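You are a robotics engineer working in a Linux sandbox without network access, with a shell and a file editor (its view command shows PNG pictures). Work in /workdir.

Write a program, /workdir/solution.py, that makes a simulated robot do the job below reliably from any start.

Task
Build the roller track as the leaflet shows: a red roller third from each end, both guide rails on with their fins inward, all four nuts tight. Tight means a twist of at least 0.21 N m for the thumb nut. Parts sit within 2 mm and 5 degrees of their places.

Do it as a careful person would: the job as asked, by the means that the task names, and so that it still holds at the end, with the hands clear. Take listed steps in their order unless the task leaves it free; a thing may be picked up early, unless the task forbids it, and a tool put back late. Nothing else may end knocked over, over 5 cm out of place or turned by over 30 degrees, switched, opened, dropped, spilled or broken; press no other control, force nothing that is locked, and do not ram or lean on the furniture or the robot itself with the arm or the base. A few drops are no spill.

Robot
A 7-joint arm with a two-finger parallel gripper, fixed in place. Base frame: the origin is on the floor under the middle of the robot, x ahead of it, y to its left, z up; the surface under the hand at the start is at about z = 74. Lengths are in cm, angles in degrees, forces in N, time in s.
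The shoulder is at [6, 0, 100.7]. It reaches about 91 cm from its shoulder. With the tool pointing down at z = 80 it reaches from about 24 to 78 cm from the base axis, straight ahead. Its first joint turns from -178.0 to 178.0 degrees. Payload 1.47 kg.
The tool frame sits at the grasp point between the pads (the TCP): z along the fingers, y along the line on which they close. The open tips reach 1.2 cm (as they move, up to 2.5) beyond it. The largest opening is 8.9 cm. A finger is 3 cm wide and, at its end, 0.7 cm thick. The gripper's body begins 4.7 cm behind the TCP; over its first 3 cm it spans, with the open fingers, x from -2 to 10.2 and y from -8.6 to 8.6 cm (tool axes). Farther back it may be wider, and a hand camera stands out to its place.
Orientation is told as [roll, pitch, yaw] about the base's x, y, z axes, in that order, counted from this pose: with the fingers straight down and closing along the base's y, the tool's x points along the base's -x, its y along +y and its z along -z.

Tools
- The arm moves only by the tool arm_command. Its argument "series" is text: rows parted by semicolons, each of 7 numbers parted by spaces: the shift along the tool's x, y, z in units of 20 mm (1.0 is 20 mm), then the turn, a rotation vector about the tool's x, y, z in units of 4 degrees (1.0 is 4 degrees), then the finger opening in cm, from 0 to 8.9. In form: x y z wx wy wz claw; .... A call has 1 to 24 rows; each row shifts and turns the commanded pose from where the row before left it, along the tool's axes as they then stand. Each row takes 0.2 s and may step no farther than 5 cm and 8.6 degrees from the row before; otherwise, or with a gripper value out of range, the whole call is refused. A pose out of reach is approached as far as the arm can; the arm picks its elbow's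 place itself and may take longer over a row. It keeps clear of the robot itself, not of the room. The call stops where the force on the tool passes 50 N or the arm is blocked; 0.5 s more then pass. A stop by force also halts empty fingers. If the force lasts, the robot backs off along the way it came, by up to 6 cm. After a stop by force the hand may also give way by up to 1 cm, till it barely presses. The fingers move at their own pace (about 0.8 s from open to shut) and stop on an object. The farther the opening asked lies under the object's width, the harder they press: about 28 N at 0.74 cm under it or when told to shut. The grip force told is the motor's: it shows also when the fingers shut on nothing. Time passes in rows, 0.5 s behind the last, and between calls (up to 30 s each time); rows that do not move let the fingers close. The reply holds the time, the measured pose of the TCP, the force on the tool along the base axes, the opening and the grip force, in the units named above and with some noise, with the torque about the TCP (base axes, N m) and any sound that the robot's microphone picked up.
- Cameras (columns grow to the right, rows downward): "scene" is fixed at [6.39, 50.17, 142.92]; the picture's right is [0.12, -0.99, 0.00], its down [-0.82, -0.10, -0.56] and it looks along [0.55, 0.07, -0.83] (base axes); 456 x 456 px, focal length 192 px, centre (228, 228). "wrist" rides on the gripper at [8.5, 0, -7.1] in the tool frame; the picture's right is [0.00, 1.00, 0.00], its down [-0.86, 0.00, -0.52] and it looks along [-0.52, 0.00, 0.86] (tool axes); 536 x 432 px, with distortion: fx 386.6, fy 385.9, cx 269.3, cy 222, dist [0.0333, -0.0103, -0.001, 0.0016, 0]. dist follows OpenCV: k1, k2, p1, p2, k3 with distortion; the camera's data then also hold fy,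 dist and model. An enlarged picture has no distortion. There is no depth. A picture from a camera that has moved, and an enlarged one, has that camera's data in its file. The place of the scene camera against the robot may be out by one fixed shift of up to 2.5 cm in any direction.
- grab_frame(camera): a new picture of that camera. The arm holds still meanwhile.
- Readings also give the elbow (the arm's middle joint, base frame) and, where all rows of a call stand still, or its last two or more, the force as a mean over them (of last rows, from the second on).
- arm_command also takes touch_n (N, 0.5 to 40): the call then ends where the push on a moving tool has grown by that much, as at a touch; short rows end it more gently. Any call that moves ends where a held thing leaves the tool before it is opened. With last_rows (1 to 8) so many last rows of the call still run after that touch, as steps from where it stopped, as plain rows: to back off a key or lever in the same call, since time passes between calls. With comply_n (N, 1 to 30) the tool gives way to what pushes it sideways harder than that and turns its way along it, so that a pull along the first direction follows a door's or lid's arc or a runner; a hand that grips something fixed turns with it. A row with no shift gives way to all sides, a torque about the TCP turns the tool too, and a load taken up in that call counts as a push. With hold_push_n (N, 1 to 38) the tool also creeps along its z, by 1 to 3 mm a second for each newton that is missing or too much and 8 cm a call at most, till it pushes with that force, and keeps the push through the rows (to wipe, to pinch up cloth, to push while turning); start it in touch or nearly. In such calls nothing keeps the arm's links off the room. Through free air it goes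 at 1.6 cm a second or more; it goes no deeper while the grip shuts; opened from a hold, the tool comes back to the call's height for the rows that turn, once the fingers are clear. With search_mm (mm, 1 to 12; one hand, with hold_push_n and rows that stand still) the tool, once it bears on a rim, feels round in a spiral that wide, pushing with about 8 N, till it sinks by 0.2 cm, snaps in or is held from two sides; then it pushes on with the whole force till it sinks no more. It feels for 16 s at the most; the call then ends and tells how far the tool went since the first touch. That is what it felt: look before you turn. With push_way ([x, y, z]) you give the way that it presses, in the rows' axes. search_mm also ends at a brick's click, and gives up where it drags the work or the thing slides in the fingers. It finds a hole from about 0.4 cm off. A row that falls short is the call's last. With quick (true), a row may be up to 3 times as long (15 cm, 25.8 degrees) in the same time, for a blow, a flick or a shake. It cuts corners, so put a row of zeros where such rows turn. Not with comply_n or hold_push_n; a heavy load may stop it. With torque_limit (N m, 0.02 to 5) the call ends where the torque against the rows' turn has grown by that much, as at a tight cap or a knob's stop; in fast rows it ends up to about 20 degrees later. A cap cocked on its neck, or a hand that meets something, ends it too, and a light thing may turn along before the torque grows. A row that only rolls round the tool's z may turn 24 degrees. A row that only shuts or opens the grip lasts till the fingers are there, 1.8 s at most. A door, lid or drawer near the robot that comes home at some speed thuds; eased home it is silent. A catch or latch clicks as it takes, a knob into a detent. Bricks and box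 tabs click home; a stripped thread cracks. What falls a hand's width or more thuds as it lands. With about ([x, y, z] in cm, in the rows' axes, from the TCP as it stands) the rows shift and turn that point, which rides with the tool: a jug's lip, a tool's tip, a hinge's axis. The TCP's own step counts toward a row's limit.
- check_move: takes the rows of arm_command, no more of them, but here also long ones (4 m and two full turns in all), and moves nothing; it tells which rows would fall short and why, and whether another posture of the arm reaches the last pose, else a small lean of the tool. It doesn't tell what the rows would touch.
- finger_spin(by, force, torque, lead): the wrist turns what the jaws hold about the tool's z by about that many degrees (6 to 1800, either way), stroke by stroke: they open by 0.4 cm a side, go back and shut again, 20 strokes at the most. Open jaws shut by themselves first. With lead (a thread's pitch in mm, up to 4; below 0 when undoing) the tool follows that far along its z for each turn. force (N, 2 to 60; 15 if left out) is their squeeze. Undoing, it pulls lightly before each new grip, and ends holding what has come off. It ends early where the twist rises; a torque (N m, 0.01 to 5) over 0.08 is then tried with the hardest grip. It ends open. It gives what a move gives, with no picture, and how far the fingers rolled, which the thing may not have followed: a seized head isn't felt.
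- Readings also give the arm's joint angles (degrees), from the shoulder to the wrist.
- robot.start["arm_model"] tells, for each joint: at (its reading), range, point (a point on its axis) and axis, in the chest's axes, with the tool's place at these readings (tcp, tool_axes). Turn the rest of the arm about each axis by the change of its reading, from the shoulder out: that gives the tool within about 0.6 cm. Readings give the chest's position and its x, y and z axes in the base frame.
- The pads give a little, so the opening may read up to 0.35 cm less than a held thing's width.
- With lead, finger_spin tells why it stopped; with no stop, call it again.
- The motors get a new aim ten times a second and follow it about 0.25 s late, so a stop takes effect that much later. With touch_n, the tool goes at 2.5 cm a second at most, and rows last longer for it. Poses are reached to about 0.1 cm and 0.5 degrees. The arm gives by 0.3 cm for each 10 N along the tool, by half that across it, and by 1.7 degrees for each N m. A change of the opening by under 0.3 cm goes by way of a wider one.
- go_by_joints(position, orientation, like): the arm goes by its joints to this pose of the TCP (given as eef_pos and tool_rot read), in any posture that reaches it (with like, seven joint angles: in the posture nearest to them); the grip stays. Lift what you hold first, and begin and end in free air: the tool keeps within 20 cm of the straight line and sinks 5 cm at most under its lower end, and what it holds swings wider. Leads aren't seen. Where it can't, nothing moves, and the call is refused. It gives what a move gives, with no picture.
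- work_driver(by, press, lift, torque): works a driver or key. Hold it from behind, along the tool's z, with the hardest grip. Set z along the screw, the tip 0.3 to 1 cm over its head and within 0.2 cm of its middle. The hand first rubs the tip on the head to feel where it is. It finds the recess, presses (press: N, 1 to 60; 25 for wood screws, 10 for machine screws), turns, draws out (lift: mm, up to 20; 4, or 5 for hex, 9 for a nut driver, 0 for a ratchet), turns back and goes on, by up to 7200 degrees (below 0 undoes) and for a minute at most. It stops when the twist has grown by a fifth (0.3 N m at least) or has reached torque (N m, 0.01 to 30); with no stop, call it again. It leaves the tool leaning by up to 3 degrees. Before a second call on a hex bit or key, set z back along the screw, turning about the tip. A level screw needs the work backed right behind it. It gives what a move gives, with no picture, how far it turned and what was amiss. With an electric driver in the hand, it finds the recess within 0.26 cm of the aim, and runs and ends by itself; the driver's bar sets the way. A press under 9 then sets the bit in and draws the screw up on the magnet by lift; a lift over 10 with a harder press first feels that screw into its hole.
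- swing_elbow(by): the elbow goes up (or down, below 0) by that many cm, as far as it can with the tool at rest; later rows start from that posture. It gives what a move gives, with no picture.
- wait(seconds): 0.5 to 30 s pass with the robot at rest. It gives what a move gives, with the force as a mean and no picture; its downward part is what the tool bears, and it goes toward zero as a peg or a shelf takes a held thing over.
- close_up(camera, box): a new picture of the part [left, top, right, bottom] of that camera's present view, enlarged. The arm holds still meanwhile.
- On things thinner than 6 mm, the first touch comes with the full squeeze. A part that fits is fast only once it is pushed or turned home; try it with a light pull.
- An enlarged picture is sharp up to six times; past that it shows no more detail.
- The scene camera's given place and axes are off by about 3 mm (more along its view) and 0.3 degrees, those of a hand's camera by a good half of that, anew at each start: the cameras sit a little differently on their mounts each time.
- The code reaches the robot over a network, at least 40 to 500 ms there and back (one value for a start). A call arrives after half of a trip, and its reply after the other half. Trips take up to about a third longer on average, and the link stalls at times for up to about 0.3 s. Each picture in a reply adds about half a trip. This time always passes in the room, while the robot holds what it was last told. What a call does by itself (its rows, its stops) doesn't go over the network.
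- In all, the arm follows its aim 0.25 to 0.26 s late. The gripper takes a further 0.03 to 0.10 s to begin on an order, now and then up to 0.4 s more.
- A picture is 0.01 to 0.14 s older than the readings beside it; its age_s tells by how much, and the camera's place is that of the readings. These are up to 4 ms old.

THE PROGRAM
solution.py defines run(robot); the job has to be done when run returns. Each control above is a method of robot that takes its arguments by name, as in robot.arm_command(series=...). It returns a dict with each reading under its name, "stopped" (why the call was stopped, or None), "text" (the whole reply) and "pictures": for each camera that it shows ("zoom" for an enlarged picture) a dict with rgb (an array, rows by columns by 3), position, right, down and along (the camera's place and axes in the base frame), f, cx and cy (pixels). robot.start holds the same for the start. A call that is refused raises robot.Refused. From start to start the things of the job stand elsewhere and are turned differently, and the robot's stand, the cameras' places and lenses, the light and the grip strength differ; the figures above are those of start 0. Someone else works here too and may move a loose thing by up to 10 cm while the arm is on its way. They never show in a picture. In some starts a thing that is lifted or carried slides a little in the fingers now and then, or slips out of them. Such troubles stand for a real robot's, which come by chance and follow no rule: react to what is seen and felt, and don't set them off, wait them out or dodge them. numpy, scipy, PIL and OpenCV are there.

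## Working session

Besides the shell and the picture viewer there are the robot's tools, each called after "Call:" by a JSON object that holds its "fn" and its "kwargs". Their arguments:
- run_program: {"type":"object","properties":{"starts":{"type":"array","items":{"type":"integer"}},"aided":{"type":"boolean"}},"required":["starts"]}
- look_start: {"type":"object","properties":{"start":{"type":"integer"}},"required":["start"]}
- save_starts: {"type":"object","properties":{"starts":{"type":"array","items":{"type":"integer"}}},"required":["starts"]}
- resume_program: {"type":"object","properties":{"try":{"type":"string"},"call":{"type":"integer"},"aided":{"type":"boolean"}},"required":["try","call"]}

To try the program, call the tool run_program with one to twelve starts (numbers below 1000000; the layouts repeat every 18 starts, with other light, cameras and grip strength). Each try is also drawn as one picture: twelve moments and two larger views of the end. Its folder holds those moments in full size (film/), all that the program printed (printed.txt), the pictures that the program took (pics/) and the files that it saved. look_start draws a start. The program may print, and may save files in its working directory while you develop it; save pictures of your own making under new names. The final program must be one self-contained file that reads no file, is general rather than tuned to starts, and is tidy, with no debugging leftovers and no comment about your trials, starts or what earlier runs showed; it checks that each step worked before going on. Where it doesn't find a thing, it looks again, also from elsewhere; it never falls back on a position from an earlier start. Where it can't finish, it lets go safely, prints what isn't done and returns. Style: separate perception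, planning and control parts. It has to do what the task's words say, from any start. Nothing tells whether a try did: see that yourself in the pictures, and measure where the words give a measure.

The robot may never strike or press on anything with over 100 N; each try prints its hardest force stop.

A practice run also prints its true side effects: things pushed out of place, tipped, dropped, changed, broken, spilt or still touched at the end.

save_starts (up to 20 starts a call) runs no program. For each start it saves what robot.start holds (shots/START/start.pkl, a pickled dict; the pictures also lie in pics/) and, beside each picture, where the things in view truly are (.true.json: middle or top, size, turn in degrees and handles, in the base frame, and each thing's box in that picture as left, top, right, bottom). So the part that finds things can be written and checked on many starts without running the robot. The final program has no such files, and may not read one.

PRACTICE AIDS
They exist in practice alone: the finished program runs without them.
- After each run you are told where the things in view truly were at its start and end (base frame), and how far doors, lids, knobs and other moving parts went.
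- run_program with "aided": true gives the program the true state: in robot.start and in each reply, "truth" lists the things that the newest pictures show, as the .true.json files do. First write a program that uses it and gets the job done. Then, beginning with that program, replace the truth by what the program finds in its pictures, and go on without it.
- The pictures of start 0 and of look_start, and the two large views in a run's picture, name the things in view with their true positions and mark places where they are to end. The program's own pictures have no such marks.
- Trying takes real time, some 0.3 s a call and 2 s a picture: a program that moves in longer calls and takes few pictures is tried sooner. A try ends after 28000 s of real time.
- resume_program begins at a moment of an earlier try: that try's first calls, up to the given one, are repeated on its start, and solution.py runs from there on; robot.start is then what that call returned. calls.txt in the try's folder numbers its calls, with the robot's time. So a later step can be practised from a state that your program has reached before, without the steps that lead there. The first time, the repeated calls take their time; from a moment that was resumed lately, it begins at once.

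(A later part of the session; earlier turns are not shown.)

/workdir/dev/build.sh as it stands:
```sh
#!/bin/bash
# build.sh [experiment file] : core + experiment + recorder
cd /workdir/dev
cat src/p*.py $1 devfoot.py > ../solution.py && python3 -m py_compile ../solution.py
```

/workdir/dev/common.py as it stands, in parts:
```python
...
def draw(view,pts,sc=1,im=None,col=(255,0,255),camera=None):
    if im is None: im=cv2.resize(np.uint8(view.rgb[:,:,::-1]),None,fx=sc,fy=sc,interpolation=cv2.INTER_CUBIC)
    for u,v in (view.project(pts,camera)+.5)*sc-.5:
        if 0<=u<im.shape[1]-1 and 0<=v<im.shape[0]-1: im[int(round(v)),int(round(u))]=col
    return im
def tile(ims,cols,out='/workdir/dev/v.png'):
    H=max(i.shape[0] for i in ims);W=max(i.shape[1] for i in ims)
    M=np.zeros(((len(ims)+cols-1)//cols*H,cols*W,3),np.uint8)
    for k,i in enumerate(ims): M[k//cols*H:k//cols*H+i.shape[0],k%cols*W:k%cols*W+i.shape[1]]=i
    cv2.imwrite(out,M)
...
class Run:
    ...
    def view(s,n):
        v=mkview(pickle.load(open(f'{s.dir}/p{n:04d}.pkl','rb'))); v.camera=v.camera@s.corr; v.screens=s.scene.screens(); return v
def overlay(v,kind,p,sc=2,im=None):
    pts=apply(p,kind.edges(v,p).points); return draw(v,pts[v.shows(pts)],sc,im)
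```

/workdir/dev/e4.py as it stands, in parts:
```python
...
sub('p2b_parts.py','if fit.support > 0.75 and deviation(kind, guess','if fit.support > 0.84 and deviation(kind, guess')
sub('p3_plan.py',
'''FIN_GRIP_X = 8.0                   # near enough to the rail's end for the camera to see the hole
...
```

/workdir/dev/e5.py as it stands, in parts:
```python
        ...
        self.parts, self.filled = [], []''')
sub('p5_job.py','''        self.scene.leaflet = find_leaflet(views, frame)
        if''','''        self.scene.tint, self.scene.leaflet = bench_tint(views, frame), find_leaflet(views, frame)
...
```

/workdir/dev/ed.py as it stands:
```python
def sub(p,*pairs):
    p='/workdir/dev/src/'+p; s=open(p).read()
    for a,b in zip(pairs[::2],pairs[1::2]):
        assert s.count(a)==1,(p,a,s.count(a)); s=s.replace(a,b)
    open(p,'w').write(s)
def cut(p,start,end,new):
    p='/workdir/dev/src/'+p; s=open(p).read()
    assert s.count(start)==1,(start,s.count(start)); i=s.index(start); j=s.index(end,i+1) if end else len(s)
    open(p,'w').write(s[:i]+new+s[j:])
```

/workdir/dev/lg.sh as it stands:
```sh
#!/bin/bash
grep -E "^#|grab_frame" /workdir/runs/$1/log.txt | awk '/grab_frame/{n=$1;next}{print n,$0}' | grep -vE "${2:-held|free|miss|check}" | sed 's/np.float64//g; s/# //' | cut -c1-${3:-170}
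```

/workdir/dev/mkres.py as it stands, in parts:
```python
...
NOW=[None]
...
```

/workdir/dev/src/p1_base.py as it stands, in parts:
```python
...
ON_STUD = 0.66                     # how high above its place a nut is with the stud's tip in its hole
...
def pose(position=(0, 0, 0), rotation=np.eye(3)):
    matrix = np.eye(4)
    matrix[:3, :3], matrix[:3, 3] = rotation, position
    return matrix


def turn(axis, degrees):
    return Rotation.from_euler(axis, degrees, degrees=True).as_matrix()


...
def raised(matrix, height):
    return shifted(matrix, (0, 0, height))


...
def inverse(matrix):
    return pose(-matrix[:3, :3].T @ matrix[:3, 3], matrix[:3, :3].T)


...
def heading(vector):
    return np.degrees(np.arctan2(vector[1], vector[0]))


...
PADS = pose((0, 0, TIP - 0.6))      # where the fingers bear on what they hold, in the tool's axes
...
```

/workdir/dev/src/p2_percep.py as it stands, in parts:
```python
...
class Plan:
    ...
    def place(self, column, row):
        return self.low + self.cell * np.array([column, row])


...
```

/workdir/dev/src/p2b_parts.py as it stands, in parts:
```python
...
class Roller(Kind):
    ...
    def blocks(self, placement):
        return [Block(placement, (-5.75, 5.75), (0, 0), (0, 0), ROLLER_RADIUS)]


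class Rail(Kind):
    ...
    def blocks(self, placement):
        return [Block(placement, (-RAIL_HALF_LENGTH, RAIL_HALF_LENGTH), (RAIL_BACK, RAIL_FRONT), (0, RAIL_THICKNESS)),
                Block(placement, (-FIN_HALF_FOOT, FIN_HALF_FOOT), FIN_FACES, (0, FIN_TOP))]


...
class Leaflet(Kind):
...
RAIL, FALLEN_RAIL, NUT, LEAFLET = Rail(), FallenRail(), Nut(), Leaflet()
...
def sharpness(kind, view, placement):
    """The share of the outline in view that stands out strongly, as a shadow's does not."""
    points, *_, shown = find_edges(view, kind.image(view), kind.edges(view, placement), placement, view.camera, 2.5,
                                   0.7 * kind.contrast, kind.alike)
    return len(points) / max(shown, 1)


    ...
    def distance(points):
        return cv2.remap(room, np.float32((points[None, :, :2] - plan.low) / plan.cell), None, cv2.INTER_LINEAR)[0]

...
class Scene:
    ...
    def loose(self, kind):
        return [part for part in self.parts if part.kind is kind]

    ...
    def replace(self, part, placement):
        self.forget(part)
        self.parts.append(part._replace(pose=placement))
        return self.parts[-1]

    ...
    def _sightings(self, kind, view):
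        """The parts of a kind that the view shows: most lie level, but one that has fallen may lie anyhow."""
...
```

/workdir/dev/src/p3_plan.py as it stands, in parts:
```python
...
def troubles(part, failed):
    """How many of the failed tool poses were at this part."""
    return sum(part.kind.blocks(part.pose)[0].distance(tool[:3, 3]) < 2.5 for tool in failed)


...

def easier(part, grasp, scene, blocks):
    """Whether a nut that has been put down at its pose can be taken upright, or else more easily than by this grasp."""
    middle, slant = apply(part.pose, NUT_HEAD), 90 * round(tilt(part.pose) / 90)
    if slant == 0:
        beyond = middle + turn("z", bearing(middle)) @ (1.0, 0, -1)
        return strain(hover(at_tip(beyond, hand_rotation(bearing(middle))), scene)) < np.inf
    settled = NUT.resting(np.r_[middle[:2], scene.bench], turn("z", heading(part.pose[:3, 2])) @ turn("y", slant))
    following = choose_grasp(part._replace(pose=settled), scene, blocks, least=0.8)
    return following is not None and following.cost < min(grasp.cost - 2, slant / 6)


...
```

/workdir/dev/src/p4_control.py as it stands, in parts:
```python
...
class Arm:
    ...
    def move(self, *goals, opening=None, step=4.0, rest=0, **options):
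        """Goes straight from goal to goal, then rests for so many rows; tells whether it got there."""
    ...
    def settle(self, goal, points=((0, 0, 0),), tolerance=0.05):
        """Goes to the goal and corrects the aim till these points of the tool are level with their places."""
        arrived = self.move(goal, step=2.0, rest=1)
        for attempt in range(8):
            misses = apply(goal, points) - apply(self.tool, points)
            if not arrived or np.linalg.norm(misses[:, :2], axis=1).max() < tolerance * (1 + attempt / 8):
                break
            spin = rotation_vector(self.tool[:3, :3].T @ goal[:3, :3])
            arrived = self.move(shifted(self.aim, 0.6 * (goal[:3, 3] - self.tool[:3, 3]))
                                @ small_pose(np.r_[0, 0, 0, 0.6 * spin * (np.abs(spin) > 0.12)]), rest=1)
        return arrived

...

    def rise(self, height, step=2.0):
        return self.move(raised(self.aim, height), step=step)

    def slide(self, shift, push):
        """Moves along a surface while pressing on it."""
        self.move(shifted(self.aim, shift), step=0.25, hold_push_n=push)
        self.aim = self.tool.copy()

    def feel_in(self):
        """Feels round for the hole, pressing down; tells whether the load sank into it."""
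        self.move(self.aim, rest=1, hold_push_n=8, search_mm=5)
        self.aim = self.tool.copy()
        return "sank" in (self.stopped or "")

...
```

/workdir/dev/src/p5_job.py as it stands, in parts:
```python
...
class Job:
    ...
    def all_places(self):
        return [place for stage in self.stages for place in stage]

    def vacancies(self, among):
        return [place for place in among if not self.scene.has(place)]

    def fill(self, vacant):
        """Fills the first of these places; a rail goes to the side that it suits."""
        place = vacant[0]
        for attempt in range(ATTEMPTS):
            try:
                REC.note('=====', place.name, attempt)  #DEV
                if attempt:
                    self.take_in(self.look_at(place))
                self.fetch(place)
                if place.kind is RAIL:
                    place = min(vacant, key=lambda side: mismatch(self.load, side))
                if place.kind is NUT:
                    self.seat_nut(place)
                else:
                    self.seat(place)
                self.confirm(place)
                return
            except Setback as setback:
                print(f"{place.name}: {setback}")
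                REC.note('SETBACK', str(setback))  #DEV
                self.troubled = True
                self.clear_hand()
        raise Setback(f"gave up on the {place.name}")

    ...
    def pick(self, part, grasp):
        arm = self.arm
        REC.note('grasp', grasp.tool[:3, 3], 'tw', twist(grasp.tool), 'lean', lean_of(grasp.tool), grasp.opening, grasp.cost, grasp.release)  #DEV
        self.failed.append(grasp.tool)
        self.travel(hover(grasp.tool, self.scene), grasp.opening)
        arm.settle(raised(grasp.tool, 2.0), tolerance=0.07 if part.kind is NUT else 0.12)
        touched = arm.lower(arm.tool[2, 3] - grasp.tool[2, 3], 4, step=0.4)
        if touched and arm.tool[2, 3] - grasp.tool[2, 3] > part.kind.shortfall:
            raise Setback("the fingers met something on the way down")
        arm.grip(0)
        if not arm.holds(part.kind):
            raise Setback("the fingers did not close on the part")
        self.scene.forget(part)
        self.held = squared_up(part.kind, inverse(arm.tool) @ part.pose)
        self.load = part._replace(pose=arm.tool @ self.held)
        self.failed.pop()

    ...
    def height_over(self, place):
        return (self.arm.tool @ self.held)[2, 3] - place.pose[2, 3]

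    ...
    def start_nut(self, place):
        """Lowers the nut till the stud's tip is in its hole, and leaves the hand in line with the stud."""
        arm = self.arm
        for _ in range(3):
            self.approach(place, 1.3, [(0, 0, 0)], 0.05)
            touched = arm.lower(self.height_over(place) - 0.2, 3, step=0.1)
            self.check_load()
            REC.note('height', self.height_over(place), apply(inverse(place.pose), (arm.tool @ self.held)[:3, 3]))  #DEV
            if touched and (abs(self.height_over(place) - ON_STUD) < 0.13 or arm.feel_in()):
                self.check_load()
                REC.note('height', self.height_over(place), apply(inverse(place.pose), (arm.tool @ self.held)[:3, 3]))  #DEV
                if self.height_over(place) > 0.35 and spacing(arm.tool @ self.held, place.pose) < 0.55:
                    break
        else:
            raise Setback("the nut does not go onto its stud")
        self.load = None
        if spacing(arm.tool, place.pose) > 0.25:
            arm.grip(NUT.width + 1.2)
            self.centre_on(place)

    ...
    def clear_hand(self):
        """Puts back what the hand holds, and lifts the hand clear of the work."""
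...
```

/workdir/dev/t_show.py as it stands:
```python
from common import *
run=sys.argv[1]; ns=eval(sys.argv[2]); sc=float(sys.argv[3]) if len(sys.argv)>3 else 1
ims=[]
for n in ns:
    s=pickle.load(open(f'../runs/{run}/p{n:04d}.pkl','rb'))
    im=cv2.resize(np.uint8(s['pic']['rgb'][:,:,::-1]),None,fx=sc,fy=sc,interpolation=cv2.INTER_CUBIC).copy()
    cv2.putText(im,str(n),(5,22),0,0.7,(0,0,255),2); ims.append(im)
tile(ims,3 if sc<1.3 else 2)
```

```bash
cd /workdir/dev; L=/workdir/runs; show(){ awk -v a=$2 -v b=$3 '$1~/^[0-9]+$/{n=$1} n>=a&&n<=b' $L/$1/log.txt | sed "s/{'mean force'.*//; s/np.float64//g" | cut -c1-${4:-210}; }; show 021_start39 377 390; echo; show 021_start51 395 409; echo; show 021_start20 559 570; echo; show 021_start20 598 608; declare -f show > show.sh
```

```text
377 arm_co 1  t 877.8 [60.0, 25.68, 77.14] [-0.2, -0.1, 136.3] F [0.5, -0.7, 0.2] T [0.06, 0.04, -0.07] g 0.66 25.6 J [36, 39, -12, 96, 11, 46, 62]  
378 arm_co 10  t 880.8 [55.86, 23.48, 84.03] [0.0, -0.1, 135.3] F [0.1, -0.9, -0.8] T [-0.12, -0.06, 0.0] g 0.66 26.4 J [38, 24, -14, 107, 8, 49, 65]  
379 grab_frame {'camera': 'wrist'} 
# held rail [-7.907, -1.099, 3.144] was [-7.832, -1.1, 3.144] sup 1.0
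#    free [-7.899, -1.057, 2.934] rot [0.0, -0.269, -0.078] sup 1.0 dev 0.286
380 arm_co 2  t 883.2 [55.84, 23.45, 82.58] [0.0, -0.1, 135.2] F [-0.5, -0.5, -2.6] T [-0.07, -0.12, 0.01] g 0.66 25.5 J [40, 26, -17, 108, 10, 48, 63]  
381 arm_co 2  t 884.5 [55.84, 23.45, 82.58] [0.0, -0.1, 135.2] F [-0.3, 1.2, -1.7] T [-0.07, -0.05, 0.02] g 0.66 25.7 J [40, 26, -17, 108, 10, 48, 63]  
382 arm_co 2  t 885.9 [55.74, 23.42, 82.63] [0.0, 0.2, 134.7] F [0.9, -0.1, -1.9] T [-0.09, -0.12, 0.01] g 0.66 25.8 J [41, 26, -17, 108, 10, 47, 64]  
383 arm_co 2  t 887.2 [55.74, 23.44, 82.65] [0.1, -0.3, 134.8] F [-0.2, 0.3, -1.4] T [-0.12, -0.12, 0.02] g 0.66 25.8 J [40, 26, -17, 108, 10, 48, 64]  
384 arm_co 2  t 888.5 [55.74, 23.42, 82.72] [0.1, -0.1, 135.2] F [0.2, 0.7, -1.6] T [-0.1, -0.07, -0.02] g 0.66 26.2 J [40, 26, -17, 108, 10, 48, 63]  
# miss [[-14.477, -0.011, 1.978], [14.523, 0.081, 1.978]]
385 arm_co 16 {'touch_n': 4} t 892.3 [55.75, 23.42, 81.06] [0.0, -0.9, 135.4] F [1.2, 0.1, 0.9] T [-0.04, -0.05, -0.01] g 0.66 26.0 J [39, 28, -16, 108, 11, 46, 62] stopped in row 15: the force on the tool chan
# height 0.431 [[-14.435, -0.046, 0.228], [14.551, 1.647, 0.633]]
386 arm_co 1  t 893.7 [55.81, 23.41, 81.07] [0.1, -0.2, 135.0] F [0.5, 0.1, 0.6] T [0.0, 0.01, -0.01] g 1.47 0.0 J [40, 28, -16, 108, 11, 46, 63]  
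387 arm_co 4  t 895.5 [55.79, 23.35, 86.99] [0.0, -0.1, 135.0] F [0.1, -0.1, 0.4] T [0.03, -0.01, 0.0] g 1.47 0.0 J [41, 22, -17, 106, 8, 53, 65]  
388 arm_co 1  t 897.4 [55.77, 23.37, 87.01] [0.1, -0.1, 135.0] F [0.7, 0.1, -0.2] T [-0.03, 0.04, 0.0] g 8.88 0.1 J [41, 22, -17, 106, 8, 54, 65]  
389 grab_frame {'camera': 'wrist'} 
390 arm_co 15  t 902.0 [50.94, 29.95, 103.81] [0.7, 22.2, -146.5] F [-0.7, 0.1, 0.4] T [0.01, -0.01, 0.01] g 8.88 0.0 J [44, -4, -10, 118, -2, 44, 2]  

395 arm_co 5  t 878.0 [44.6, 13.0, 84.47] [0.2, 0.1, -171.4] F [0.1, 0.2, 0.0] T [0.02, 0.0, -0.01] g 3.94 0.1 J [4, -1, 15, 140, 0, 41, 10]  
396 arm_co 4  t 879.6 [44.73, 12.79, 78.81] [0.2, 0.1, -171.5] F [-0.2, -0.2, -0.2] T [0.0, 0.02, 0.0] g 3.94 0.0 J [4, 8, 14, 142, -4, 31, 13]  
397 arm_co 2  t 880.7 [44.79, 12.89, 78.78] [0.2, 0.1, -171.4] F [0.2, 0.8, 0.0] T [0.02, -0.02, -0.02] g 3.94 0.1 J [4, 8, 14, 142, -4, 31, 13]  
398 arm_co 2  t 881.8 [44.68, 12.95, 78.81] [-0.5, 0.1, -171.5] F [0.2, 0.5, -0.2] T [-0.02, 0.0, 0.05] g 3.94 0.1 J [4, 8, 14, 142, -3, 30, 12]  
399 arm_co 6 {'touch_n': 4} t 883.9 [44.69, 12.95, 76.9] [-0.5, 0.1, -171.5] F [-0.8, 0.2, 1.3] T [0.03, 0.0, 0.01] g 3.94 0.0 J [4, 11, 14, 142, -5, 27, 13] stopped in row 6: the force on the tool changed by a
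400 arm_co 1  t 885.0 [44.7, 12.96, 77.01] [-0.6, 0.1, -171.5] F [0.1, 0.4, 2.9] T [0.03, 0.0, -0.01] g 2.68 27.8 J [4, 11, 14, 142, -4, 27, 13]  
401 arm_co 9  t 887.7 [47.45, 9.51, 83.29] [0.3, -0.3, -167.4] F [-0.5, 0.0, 0.0] T [0.02, -0.03, 0.0] g 2.68 27.5 J [1, 4, 12, 136, -2, 40, 2]  
402 grab_frame {'camera': 'wrist'} 
# held nut [-0.01, -0.0, 3.003] was [-0.021, 0.0, 3.003] sup 0.989
403 arm_co 2  t 889.2 [47.48, 9.54, 82.39] [0.3, -0.4, -167.4] F [0.2, 0.2, 0.2] T [-0.03, -0.02, -0.02] g 2.68 27.8 J [1, 6, 12, 137, -2, 38, 2]  
404 arm_co 2  t 890.3 [47.56, 9.47, 82.36] [0.0, 0.1, -166.9] F [0.2, -0.6, -0.3] T [0.0, -0.01, -0.04] g 2.68 28.3 J [1, 5, 12, 137, -2, 38, 1]  
405 arm_co 2  t 891.4 [47.61, 9.54, 82.36] [0.0, 0.0, -166.9] F [-0.3, 0.3, -0.6] T [-0.01, 0.01, -0.03] g 2.68 27.6 J [1, 6, 12, 137, -2, 38, 1]  
# miss [[-0.012, 0.029, 1.3]]
406 arm_co 11 {'touch_n': 3} t 893.8 [47.58, 9.59, 81.85] [0.0, 0.0, -166.9] F [0.2, -1.5, 0.5] T [-0.04, 0.01, -0.01] g 2.68 28.0 J [1, 6, 12, 137, -2, 37, 2] stopped in row 9: the force on the tool changed by
# height 0.79 [-0.062, -0.001, 0.79]
# height 0.79 [-0.062, -0.001, 0.79]
407 finger 1 {'by': 500, 'torque': 0.3, 'lead': (1.0)} t 913.7 [47.65, 9.63, 81.53] [0.2, 0.2, -137.3] F [0.1, -0.4, -0.6] T [0.03, 0.01, -0.01] g 0.0 17.7 J [0, 7, 13, 137, -3, 36, -28] the grip shut on nothin
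408 arm_co 4  t 915.2 [47.63, 9.69, 87.59] [0.2, 0.3, -137.3] F [-0.2, 0.3, -0.7] T [0.0, -0.03, 0.0] g 3.61 0.1 J [0, -1, 13, 134, 0, 46, -30]  
409 arm_co 1  t 916.8 [47.66, 9.69, 87.59] [0.2, 0.2, -137.3] F [-0.1, -0.2, -0.5] T [0.02, -0.03, 0.01] g 8.83 0.1 J [0, -1, 13, 134, 0, 46, -30]  

559 arm_co 19  t 1217.2 [56.52, -39.89, 84.57] [-0.5, 60.2, 70.3] F [0.2, -0.2, -1.2] T [-0.01, -0.02, -0.03] g 3.87 0.1 J [-48, 51, 38, 87, -90, 88, 131]  
560 arm_co 4  t 1218.7 [56.64, -39.87, 78.72] [-0.4, 60.2, 70.3] F [0.7, -0.9, -0.3] T [-0.01, 0.0, -0.03] g 3.87 0.0 J [-46, 58, 37, 85, -94, 87, 134]  
561 arm_co 5 {'touch_n': 4} t 1220.3 [56.64, -39.89, 76.79] [-0.5, 60.1, 70.3] F [0.8, -0.5, 0.5] T [-0.03, 0.0, -0.01] g 3.87 0.1 J [-45, 60, 35, 84, -94, 86, 136]  
562 arm_co 1  t 1221.4 [56.64, -39.89, 76.8] [-0.4, 60.2, 70.3] F [0.4, -0.6, 1.1] T [0.0, 0.0, -0.01] g 2.79 23.9 J [-45, 60, 35, 84, -94, 86, 136]  
563 arm_co 24  t 1226.4 [59.17, -28.86, 81.45] [-0.4, 0.7, 89.9] F [0.6, 0.6, 0.0] T [-0.01, -0.01, 0.01] g 0.0 19.7 J [-74, 58, 65, 90, -56, 68, 92] stopped in row 21: the held thing left the tool; the command
# SETBACK the part slipped out of the fingers
564 arm_co 1  t 1227.4 [59.17, -28.85, 81.46] [-0.4, 0.7, 89.9] F [-0.2, -0.2, 0.0] T [0.01, -0.02, -0.02] g 0.59 0.0 J [-74, 58, 65, 90, -56, 68, 92]  
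565 arm_co 4  t 1228.9 [59.08, -28.96, 87.43] [-0.5, 0.7, 89.9] F [0.4, 0.3, 0.5] T [0.02, 0.02, 0.0] g 0.59 0.0 J [-75, 54, 69, 88, -52, 74, 90]  
# ===== far right nut 2
566 arm_co 13  t 1232.9 [50.79, -18.83, 93.05] [0.3, 22.2, 157.2] F [-0.4, -0.3, -0.3] T [0.03, -0.02, -0.01] g 8.89 0.0 J [-116, 50, 102, 133, -69, 55, 47]  
567 grab_frame {'camera': 'wrist'} 
568 arm_co 7  t 1238.2 [42.3, -4.97, 103.35] [0.0, 25.0, 180.0] F [-0.4, -0.3, 0.3] T [0.0, -0.01, 0.0] g 8.89 0.0 J [-125, 66, 136, 146, -53, 70, 34]  
569 go_by_ 1 {'position': [42.398795538328, -4.872165186337748, 103.47119900943153], 'orientation': [0.0, 24.999999999999996, -179.96458842199647], 'like': [(-7.624015392639951), -20, 0, 120, 0, 50, 0]} t 1242.
570 arm_co 11  t 1245.4 [54.2, -20.68, 88.9] [0.1, 21.9, 156.9] F [-0.6, 0.0, -0.4] T [0.0, 0.01, 0.0] g 8.89 0.0 J [-52, 6, 28, 134, -7, 20, 5]  

598 arm_co 24  t 1309.9 [53.35, -17.59, 84.51] [-5.0, -14.4, 61.7] F [0.0, 0.5, -0.6] T [0.04, 0.01, -0.01] g 3.88 0.1 J [-14, 13, -11, 124, 26, 40, 74]  
599 arm_co 8  t 1312.2 [57.2, -23.32, 84.54] [0.0, -19.9, 22.1] F [-0.7, 0.8, 0.3] T [-0.01, -0.01, -0.03] g 3.88 0.1 J [-14, 20, -15, 116, 36, 36, 103]  
600 arm_co 4  t 1313.6 [57.15, -23.22, 78.94] [0.0, -19.9, 22.1] F [-0.7, -0.3, -1.2] T [0.0, -0.05, -0.01] g 3.88 0.0 J [-16, 27, -12, 117, 43, 30, 96]  
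601 arm_co 2  t 1314.7 [57.24, -23.3, 79.02] [0.0, -19.9, 22.1] F [0.5, 0.0, -0.1] T [-0.01, 0.0, 0.04] g 3.88 0.0 J [-16, 27, -12, 117, 42, 30, 96]  
602 arm_co 5 {'touch_n': 4} t 1316.3 [57.26, -23.37, 77.12] [0.0, -19.9, 22.1] F [0.4, -0.5, -0.9] T [0.02, -0.01, -0.02] g 3.88 0.1 J [-17, 29, -10, 116, 45, 28, 94]  
603 arm_co 1  t 1317.8 [57.27, -23.36, 77.12] [0.0, -19.9, 22.1] F [0.1, -0.7, -0.1] T [0.0, -0.01, 0.01] g 2.74 24.1 J [-17, 29, -10, 116, 45, 28, 94]  
604 arm_co 24  t 1320.3 [57.21, -23.5, 80.51] [0.1, -14.9, 34.9] F [-0.6, 0.1, 0.5] T [-0.03, 0.01, -0.01] g 0.0 19.5 J [-15, 27, -14, 112, 32, 39, 93] stopped in row 8: the held thing left the tool; the comman
# SETBACK the part slipped out of the fingers
605 arm_co 1  t 1321.5 [57.2, -23.49, 80.5] [0.1, -14.9, 34.9] F [0.9, 0.4, -0.2] T [0.0, 0.01, -0.05] g 0.59 0.0 J [-15, 27, -14, 112, 32, 39, 93]  
606 arm_co 4  t 1323.0 [57.2, -23.43, 86.53] [0.0, -14.9, 34.9] F [-0.3, 0.2, -0.7] T [-0.01, 0.0, 0.0] g 0.59 0.1 J [-13, 21, -17, 110, 27, 46, 98]  
# ===== far right nut 3
607 arm_co 20  t 1328.5 [50.82, -18.75, 93.03] [0.2, 22.1, 156.8] F [-0.2, 1.0, 1.1] T [-0.03, -0.02, 0.03] g 8.88 0.1 J [-10, -7, -13, 139, -4, 26, 4]  
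608 grab_frame {'camera': 'wrist'} 
```

```bash
cd /workdir/dev; python3 t_show.py 021_start51 '[392,394,402,410,416,470,474,485,497]' 1.0
```

```text
(no output)
```

View /workdir/dev/v.png

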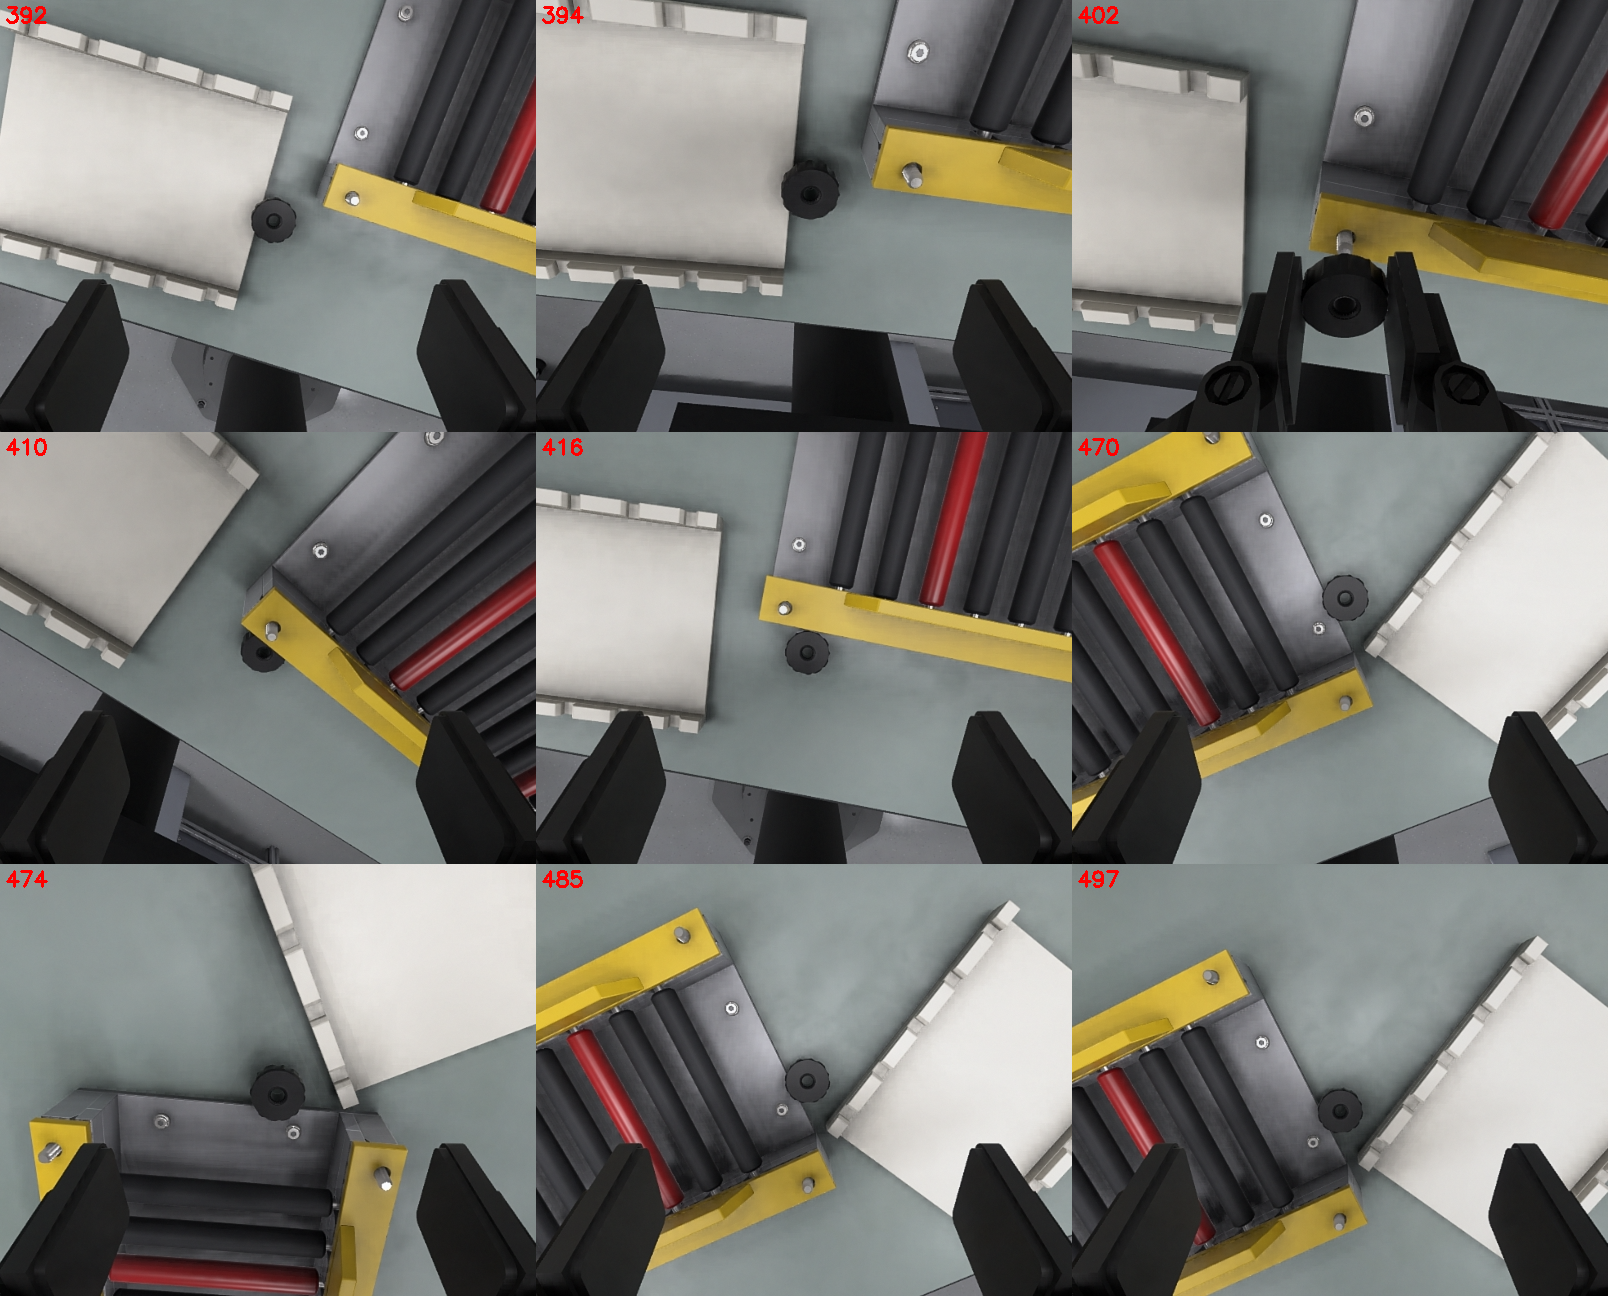

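```bash
cd /workdir/dev; python3 - <<'EOF'
import glob,re
rows=[]
for f in sorted(glob.glob('/workdir/runs/0[12]*_start*/log.txt')):
    L=open(f).read().split('\n'); cur=None
    for i,l in enumerate(L):
        if l.startswith('# ====='): cur=l
        if cur and 'nut' in cur and l.startswith('# height') and not L[i-1].startswith('# height') and 'search' not in L[i-1]:
            h=float(l.split()[2]); nxt=''
            for m in L[i+1:]:
                if m.startswith('# SETBACK'): nxt=m[10:50]; break
                if m.startswith('# check'): nxt='ok' if m.endswith('True') else 'unseen'; break
                if m.startswith('# miss'): nxt='again'; break
            rows.append((h,f.split('/')[3],'search' if 'search' in L[i+1] else '',nxt))
import collections
ok=[r[0] for r in rows if r[3]=='ok' and not r[2]]
import numpy as np
print(len(ok),np.percentile(ok,[0,2,10,50,90,98,100]))
for r in sorted(rows):
    if r[3]!='ok' or r[2] or abs(r[0]-.66)>.07: print(r)
EOF
```

```text
33 [0.6    0.6064 0.63   0.66   0.68   0.6936 0.7   ]
(0.79, '021_start51', '', 'unseen')
(0.82, '016_start9', 'search', 'ok')
(0.85, '016_start17', 'search', 'ok')
(0.87, '020_start25', 'search', 'ok')
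(0.92, '014_start5', '', 'the nut does not get tight')
(0.93, '014_start5', '', 'the nut does not get tight')
(0.93, '014_start5', '', 'the nut does not get tight')
(0.94, '014_start5', '', 'the nut does not get tight')
```

```bash
cd /workdir/dev; python3 - <<'EOF'
exec(open('ed.py').read())
sub('p4_control.py','''        arrived = self.move(goal, step=2.0, rest=1)
''','''        arrived = self.move(goal, step=2.0, rest=1, touch_n=10)
''','''    def rise(self, height, step=2.0):
        return self.move(raised(self.aim, height), step=step)

''','')
sub('p5_job.py','''        if touched and arm.tool[2, 3] - grasp.tool[2, 3] > part.kind.shortfall:
            raise''','''        if touched and arm.tool[2, 3] - grasp.tool[2, 3] > part.kind.shortfall:
            if part.kind is RAIL and self.unseen(RAIL):
                arm.slide(brushing_shift(part, self.failed), 6)
            raise''',
'''    def fill(self, vacant):''','''    def unseen(self, kind):
        """Whether fewer loose parts of the kind are known than are needed; one may then lie on another."""
        return len(self.scene.loose(kind)) < sum(place.kind is kind for place in self.vacancies(self.all_places()))

    def fill(self, vacant):''',
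'''            if touched and (abs(self.height_over(place) - ON_STUD) < 0.13 or arm.feel_in()):
''','''            if touched and (entered() or arm.feel_in() or entered()):
''',
'''        """Lowers the nut till the stud's tip is in its hole, and leaves the hand in line with the stud."""
''','''        """Lowers the nut till the stud's tip is in its hole, and leaves the hand in line with the stud."""
        def entered():
            return abs(self.height_over(place) - ON_STUD) < 0.09

''')
sub('p3_plan.py','''def easier(part, grasp, scene, blocks):''','''def brushing_shift(rail, failed):
    """The slide that takes off what lies on a rail: away from its fin first, then to and fro."""
    return turn("z", heading(rail.pose[:3, 0]) + 90 + 180 * troubles(rail, failed)) @ (3.5, 0, 0)


def easier(part, grasp, scene, blocks):''')
EOF
grep -n "rise(" src/*.py x_all.py; cat mkres.py; cat x_res.py | head -40; sed -n 1,5p /workdir/runs/021_start49/calls.txt; sed -n 230,238p /workdir/runs/021_start49/calls.txt | cut -c1-120
```

```text
# mkres.py RUN 'filled names predicate (python expr on i=stage index, n=name)' 'todo expr' [extra file]
import pickle,sys,numpy as np
run,filled,todo=sys.argv[1:4]
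frame,corr=pickle.load(open(f'/workdir/runs/{run}/cal.pkl','rb'))
s=f'''

def _build(self):
    frame=np.array({frame.tolist()}); corr=np.array({corr.tolist()})
    _pk.dump((frame, corr), open('cal.pkl', 'wb'))
    self.scene,self.stages,self.arm.correction=Scene(frame),places(frame),corr
    P=self.all_places(); S=self.stages
    slot=lambda p:int(p.name.split()[-1]) if p.kind in ROLLERS else 0
    self.scene.filled=[p for p in P if {filled}]
    self.arm.opening=self.arm.gap; self.clear_hand()
    self.survey(); self.troubled=True
    todo=[p for p in P if {todo}]
    for place in todo:
        NOW[0]=place.name
        try: self.fill(place)
        except Setback as s: print('GAVE UP',s); self.clear_hand()
    self.review(todo)
Job.build=_build
NOW=[None]
'''
if len(sys.argv)>4: s+=open(sys.argv[4]).read()
open('/workdir/dev/x_res.py','w').write(s)


def _build(self):
    frame=np.array([[0.0012729599270117939, 0.999999189786184, 0.0, 49.76729382830445], [-0.9999991897861839, 0.0012729599270117937, 0.0, -0.027772047282877826], [0.0, 0.0, 1.0, 74.01320338924802], [0.0, 0.0, 0.0, 1.0]]); corr=np.array([[0.9999795714338889, 0.005381692172334909, 0.003448783011150954, 0.006657963085132928], [-0.005385072880268493, 0.9999850282573055, 0.0009717259438666784, 0.3350861610155529], [-0.0034435018469533398, -0.000990278040762272, 0.9999935808016129, -0.08384168540050753], [0.0, 0.0, 0.0, 1.0]])
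    _pk.dump((frame, corr), open('cal.pkl', 'wb'))
    self.scene,self.stages,self.arm.correction=Scene(frame),places(frame),corr
    P=self.all_places(); S=self.stages
    slot=lambda p:int(p.name.split()[-1]) if p.kind in ROLLERS else 0
    self.scene.filled=[p for p in P if 2<=slot(p)<=9]
    self.arm.opening=self.arm.gap; self.clear_hand()
    self.survey(); self.troubled=True
    todo=[p for p in P if slot(p) in (1,10)]
    for place in todo:
        NOW[0]=place.name
        try: self.fill(place)
        except Setback as s: print('GAVE UP',s); self.clear_hand()
    self.review(todo)
Job.build=_build
NOW=[None]
1 2.8 s go_by_joints
2 4.0 s wait
3 4.3 s grab_frame
4 7.5 s arm_command
5 7.8 s grab_frame
230 478.3 s arm_command
231 479.5 s arm_command
232 481.8 s arm_command
233 483.1 s arm_command
234 484.3 s arm_command
235 488.1 s arm_command
236 488.4 s grab_frame
237 493.7 s arm_command
238 493.9 s grab_frame
```

```bash
cd /workdir/dev; python3 - <<'EOF'
exec(open('ed.py').read())
sub('p3_plan.py','''    return sum(part.kind.blocks(part.pose)[0].distance(tool[:3, 3]) < 2.5 for tool in failed)''',
'''    return sum(part.kind.blocks(part.pose)[0].distance((tool @ PADS)[:3, 3]) < 2 for tool in failed)''')
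s=open('mkres.py').read()
s=s.replace('''    for place in todo:
        NOW[0]=place.name
        try: self.fill(place)
        except Setback as s: print('GAVE UP',s); self.clear_hand()
''','''    while self.vacancies(todo):
        v=self.vacancies(todo); NOW[0]=v[0].name
        self.fill([p for p in v if p.kind is v[0].kind])
''')
open('mkres.py','w').write(s)
EOF
python3 mkres.py 021_start49 'p.kind in ROLLERS' 'p.kind is RAIL' && ./build.sh x_res.py; ls /workdir/runs/021_start49/p00[0-3]*
```

```text
/workdir/runs/021_start49/p0003.pkl
/workdir/runs/021_start49/p0005.pkl
/workdir/runs/021_start49/p0007.pkl
/workdir/runs/021_start49/p0009.pkl
/workdir/runs/021_start49/p0011.pkl
/workdir/runs/021_start49/p0013.pkl
/workdir/runs/021_start49/p0015.pkl
/workdir/runs/021_start49/p0017.pkl
/workdir/runs/021_start49/p0019.pkl
/workdir/runs/021_start49/p0021.pkl
/workdir/runs/021_start49/p0023.pkl
/workdir/runs/021_start49/p0030.pkl
/workdir/runs/021_start49/p0037.pkl
/workdir/runs/021_start49/p0039.pkl
```

Call:
{"fn": "resume_program", "kwargs": {"try": "runs/021_start49", "call": 234}}

```text
start 49: the program crashed; ended at 484 s after 0 calls; force stops 0; side effects: none; picture: runs/022_start49/film.png
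truly, at the start (base frame, cm): roller middle [11.9, 45.5, 75.6], turned -37.0 degrees; roller middle [14.5, 43.5, 75.6], turned -37.0 degrees; brake roller middle [22.3, 37.5, 75.6], turned -37.0 degrees; roller middle [17.1, 41.5, 75.6], turned -37.0 degrees; roller middle [19.7, 39.5, 75.6], turned -37.0 degrees; roller middle [55.7, 6.8, 75.6], turned -58.0 degrees; roller middle [57.4, 4.0, 75.6], turned -58.0 degrees; brake roller middle [54.0, 9.6, 75.6], turned -58.0 degrees; roller middle [59.1, 1.2, 75.6], turned -58.0 degrees; roller middle [60.9, -1.7, 75.6], turned -58.0 degrees; guide rail middle [53.4, 35.7, 75.1], turned -45.0 degrees; guide rail middle [57.8, 40.3, 75.1], turned 135.0 degrees; thumb nut middle [32.0, 20.0, 74.7], turned 76.0 degrees; thumb nut middle [40.4, 60.4, 74.7], turned 49.0 degrees; thumb nut middle [66.9, 15.5, 74.7], turned 106.0 degrees; roller rest middle [17.1, 41.5, 74.9], turned -37.0 degrees
truly, at the end (base frame, cm): roller middle [34.0, 36.4, 76.8], turned -45.0 degrees; roller middle [35.9, 34.6, 76.8], turned -45.0 degrees; brake roller middle [37.7, 32.7, 76.8], turned -45.0 degrees; roller middle [39.5, 30.9, 76.8], turned -45.0 degrees; roller middle [41.4, 29.1, 76.8], turned -45.0 degrees; roller middle [43.2, 27.3, 76.8], turned -45.0 degrees; roller middle [45.0, 25.4, 76.8], turned -45.0 degrees; brake roller middle [46.9, 23.6, 76.8], turned -45.0 degrees; roller middle [48.8, 21.8, 76.8], turned -45.0 degrees; roller middle [50.5, 19.8, 76.8], turned 135.0 degrees; guide rail middle [53.6, 35.9, 75.1], turned -45.0 degrees; guide rail middle [53.9, 37.0, 75.7], turned 134.0 degrees; thumb nut middle [32.0, 20.0, 74.7], turned 76.0 degrees; thumb nut middle [66.9, 15.5, 74.7], turned 106.0 degrees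; leaflet middle [75.1, 47.6, 87.3], turned -48.0 degrees; roller rest middle [57.4, 4.0, 74.9], turned -59.0 degrees
Traceback (most recent call last):
  File "solution.py", line 2266, in run
    _run(REC)
    ~~~~^^^^^
  File "solution.py", line 2209, in run
    job = Job(robot)
  File "solution.py", line 1764, in __init__
    self.arm = Arm(robot)
               ~~~^^^^^^^
  File "solution.py", line 1644, in __init__
    self.mount = inverse(self.tool) @ camera_pose(robot.start["pictures"]["wrist"])
                                                  ~~~~~~~~~~~~~~~~~~~~~~~^^^^^^^^^
KeyError: 'wrist'
```

Call:
{"fn": "resume_program", "kwargs": {"try": "runs/021_start49", "call": 236}}

```text
start 49: the program ran to its end; ended at 1601 s after 287 calls; force stops 0; side effects: none; picture: runs/023_start49/film.png
truly, at the start (base frame, cm): roller middle [11.9, 45.5, 75.6], turned -37.0 degrees; roller middle [14.5, 43.5, 75.6], turned -37.0 degrees; brake roller middle [22.3, 37.5, 75.6], turned -37.0 degrees; roller middle [17.1, 41.5, 75.6], turned -37.0 degrees; roller middle [19.7, 39.5, 75.6], turned -37.0 degrees; roller middle [55.7, 6.8, 75.6], turned -58.0 degrees; roller middle [57.4, 4.0, 75.6], turned -58.0 degrees; brake roller middle [54.0, 9.6, 75.6], turned -58.0 degrees; roller middle [59.1, 1.2, 75.6], turned -58.0 degrees; roller middle [60.9, -1.7, 75.6], turned -58.0 degrees; guide rail middle [53.4, 35.7, 75.1], turned -45.0 degrees; guide rail middle [57.8, 40.3, 75.1], turned 135.0 degrees; thumb nut middle [32.0, 20.0, 74.7], turned 76.0 degrees; thumb nut middle [40.4, 60.4, 74.7], turned 49.0 degrees; thumb nut middle [66.9, 15.5, 74.7], turned 106.0 degrees; roller rest middle [17.1, 41.5, 74.9], turned -37.0 degrees
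truly, at the end (base frame, cm): roller middle [34.0, 36.4, 76.8], turned -45.0 degrees; roller middle [35.9, 34.6, 76.8], turned -45.0 degrees; brake roller middle [37.7, 32.7, 76.8], turned -45.0 degrees; roller middle [39.5, 30.9, 76.8], turned -45.0 degrees; roller middle [41.4, 29.1, 76.8], turned -45.0 degrees; roller middle [43.2, 27.3, 76.8], turned -45.0 degrees; roller middle [45.0, 25.4, 76.8], turned -45.0 degrees; brake roller middle [46.9, 23.6, 76.8], turned -45.0 degrees; roller middle [48.8, 21.8, 76.8], turned -45.0 degrees; roller middle [50.5, 19.8, 76.8], turned 135.0 degrees; guide rail middle [53.6, 35.9, 75.1], turned -45.0 degrees; guide rail middle [53.9, 37.0, 75.7], turned 134.0 degrees; thumb nut middle [32.0, 20.0, 74.7], turned 76.0 degrees; thumb nut middle [40.4, 60.4, 74.7], turned 49.0 degrees; thumb nut middle [66.9, 15.5, 74.7], turned 106.0 degrees; leaflet middle [75.1, 47.6, 87.3], turned -48.0 degrees
near guide rail: no loose rail is to be seen
near guide rail: no loose rail is to be seen
near guide rail: no loose rail is to be seen
near guide rail: no loose rail is to be seen
near guide rail: no loose rail is to be seen
near guide rail: no loose rail is to be seen
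near guide rail: no loose rail is to be seen
near guide rail: no loose rail is to be seen
Stopped: gave up on the near guide rail
Not done: near guide rail, far guide rail, near left nut, near right nut, far left nut, far right nut.
```

```bash
cd /workdir/dev; ./lg.sh 023_start49 | head -30; ls /workdir/runs/023_start49/p0*.pkl | head -20 | xargs -n1 basename | tr '\n' ' '; cat > t23.py <<'EOF'
from common import *
import common
_fp=fit_part
def show(run,ns):
    R=Run(run); L=inverse(R.frame); ims=[]
    def fp(*a,**k):
        p,ft=_fp(*a,**k); q=L@p; print('      fit',len(a[2]),q[:3,3].round(1),Rotation.from_matrix(q[:3,:3]).as_euler('xyz',degrees=True).round(0),round(ft.support,2),ft.found,'sharp',round(sharpness(RAIL,a[1][0],p),2)); return p,ft
    common.fit_part=fp
    for n in ns:
        v=R.view(n); im=draw(v,np.zeros((0,3)),1); print(run,n)
        for p in R.scene._sightings(RAIL,v):
            print('   ->',(L@p.pose)[:3,3].round(1),round(p.sureness,2)); overlay(v,RAIL,p.pose,1,im)
        ims.append(im)
    return ims
if __name__=='__main__': tile(show(sys.argv[1],eval(sys.argv[2])),3)
EOF
```

```text
6 leaflet [67.993, 41.192, 74.042] [('rail', [52.9, 35.1, 77.6], 0.74), ('nut', [31.9, 20.0, 74.0], 1.0), ('rail', [49.9, 36.6, 79.8], 0.36), ('nut', [40.3, 60.3, 74.0], 
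6 ===== near guide rail 0
8 hint [52.881, 35.052, 77.641] 0.74 []
12 hint [52.879, 35.059, 77.559] 0.741 []
16 hint [49.506, 37.253, 79.561] 0.355 []
20 hint [52.387, 33.62, 79.174] 0.377 []
32 hint [53.104, 35.87, 79.483] 0.732 []
40 hint [52.584, 35.152, 77.377] 0.744 []
40 SETBACK no loose rail is to be seen
40 ===== near guide rail 1
44 hint [52.718, 35.118, 76.454] 0.302 []
48 hint [52.624, 35.173, 78.037] 0.762 []
54 hint [52.154, 33.253, 80.07] 0.398 []
66 hint [53.116, 35.857, 79.446] 0.733 []
74 hint [52.52, 35.223, 77.302] 0.753 []
74 SETBACK no loose rail is to be seen
74 ===== near guide rail 2
78 hint [52.15, 35.294, 77.201] 0.311 []
82 hint [52.922, 35.07, 77.644] 0.741 []
88 hint [52.193, 33.233, 80.092] 0.4 []
100 hint [53.129, 35.895, 79.475] 0.72 []
104 hint [53.164, 35.47, 78.545] 0.732 []
110 hint [52.505, 35.261, 77.214] 0.759 []
110 SETBACK no loose rail is to be seen
110 ===== near guide rail 3
114 hint [52.245, 34.441, 78.777] 0.333 []
118 hint [52.849, 35.05, 77.616] 0.741 []
124 hint [52.2, 33.231, 79.975] 0.386 []
136 hint [53.147, 35.825, 79.454] 0.713 []
140 hint [53.148, 35.5, 78.477] 0.731 []
p0002.pkl p0004.pkl p0006.pkl p0008.pkl p0010.pkl p0012.pkl p0014.pkl p0016.pkl p0018.pkl p0020.pkl p0022.pkl p0024.pkl p0026.pkl p0028.pkl p0030.pkl p0032.pkl p0034.pkl p0036.pkl p0038.pkl p0040.pkl 
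```

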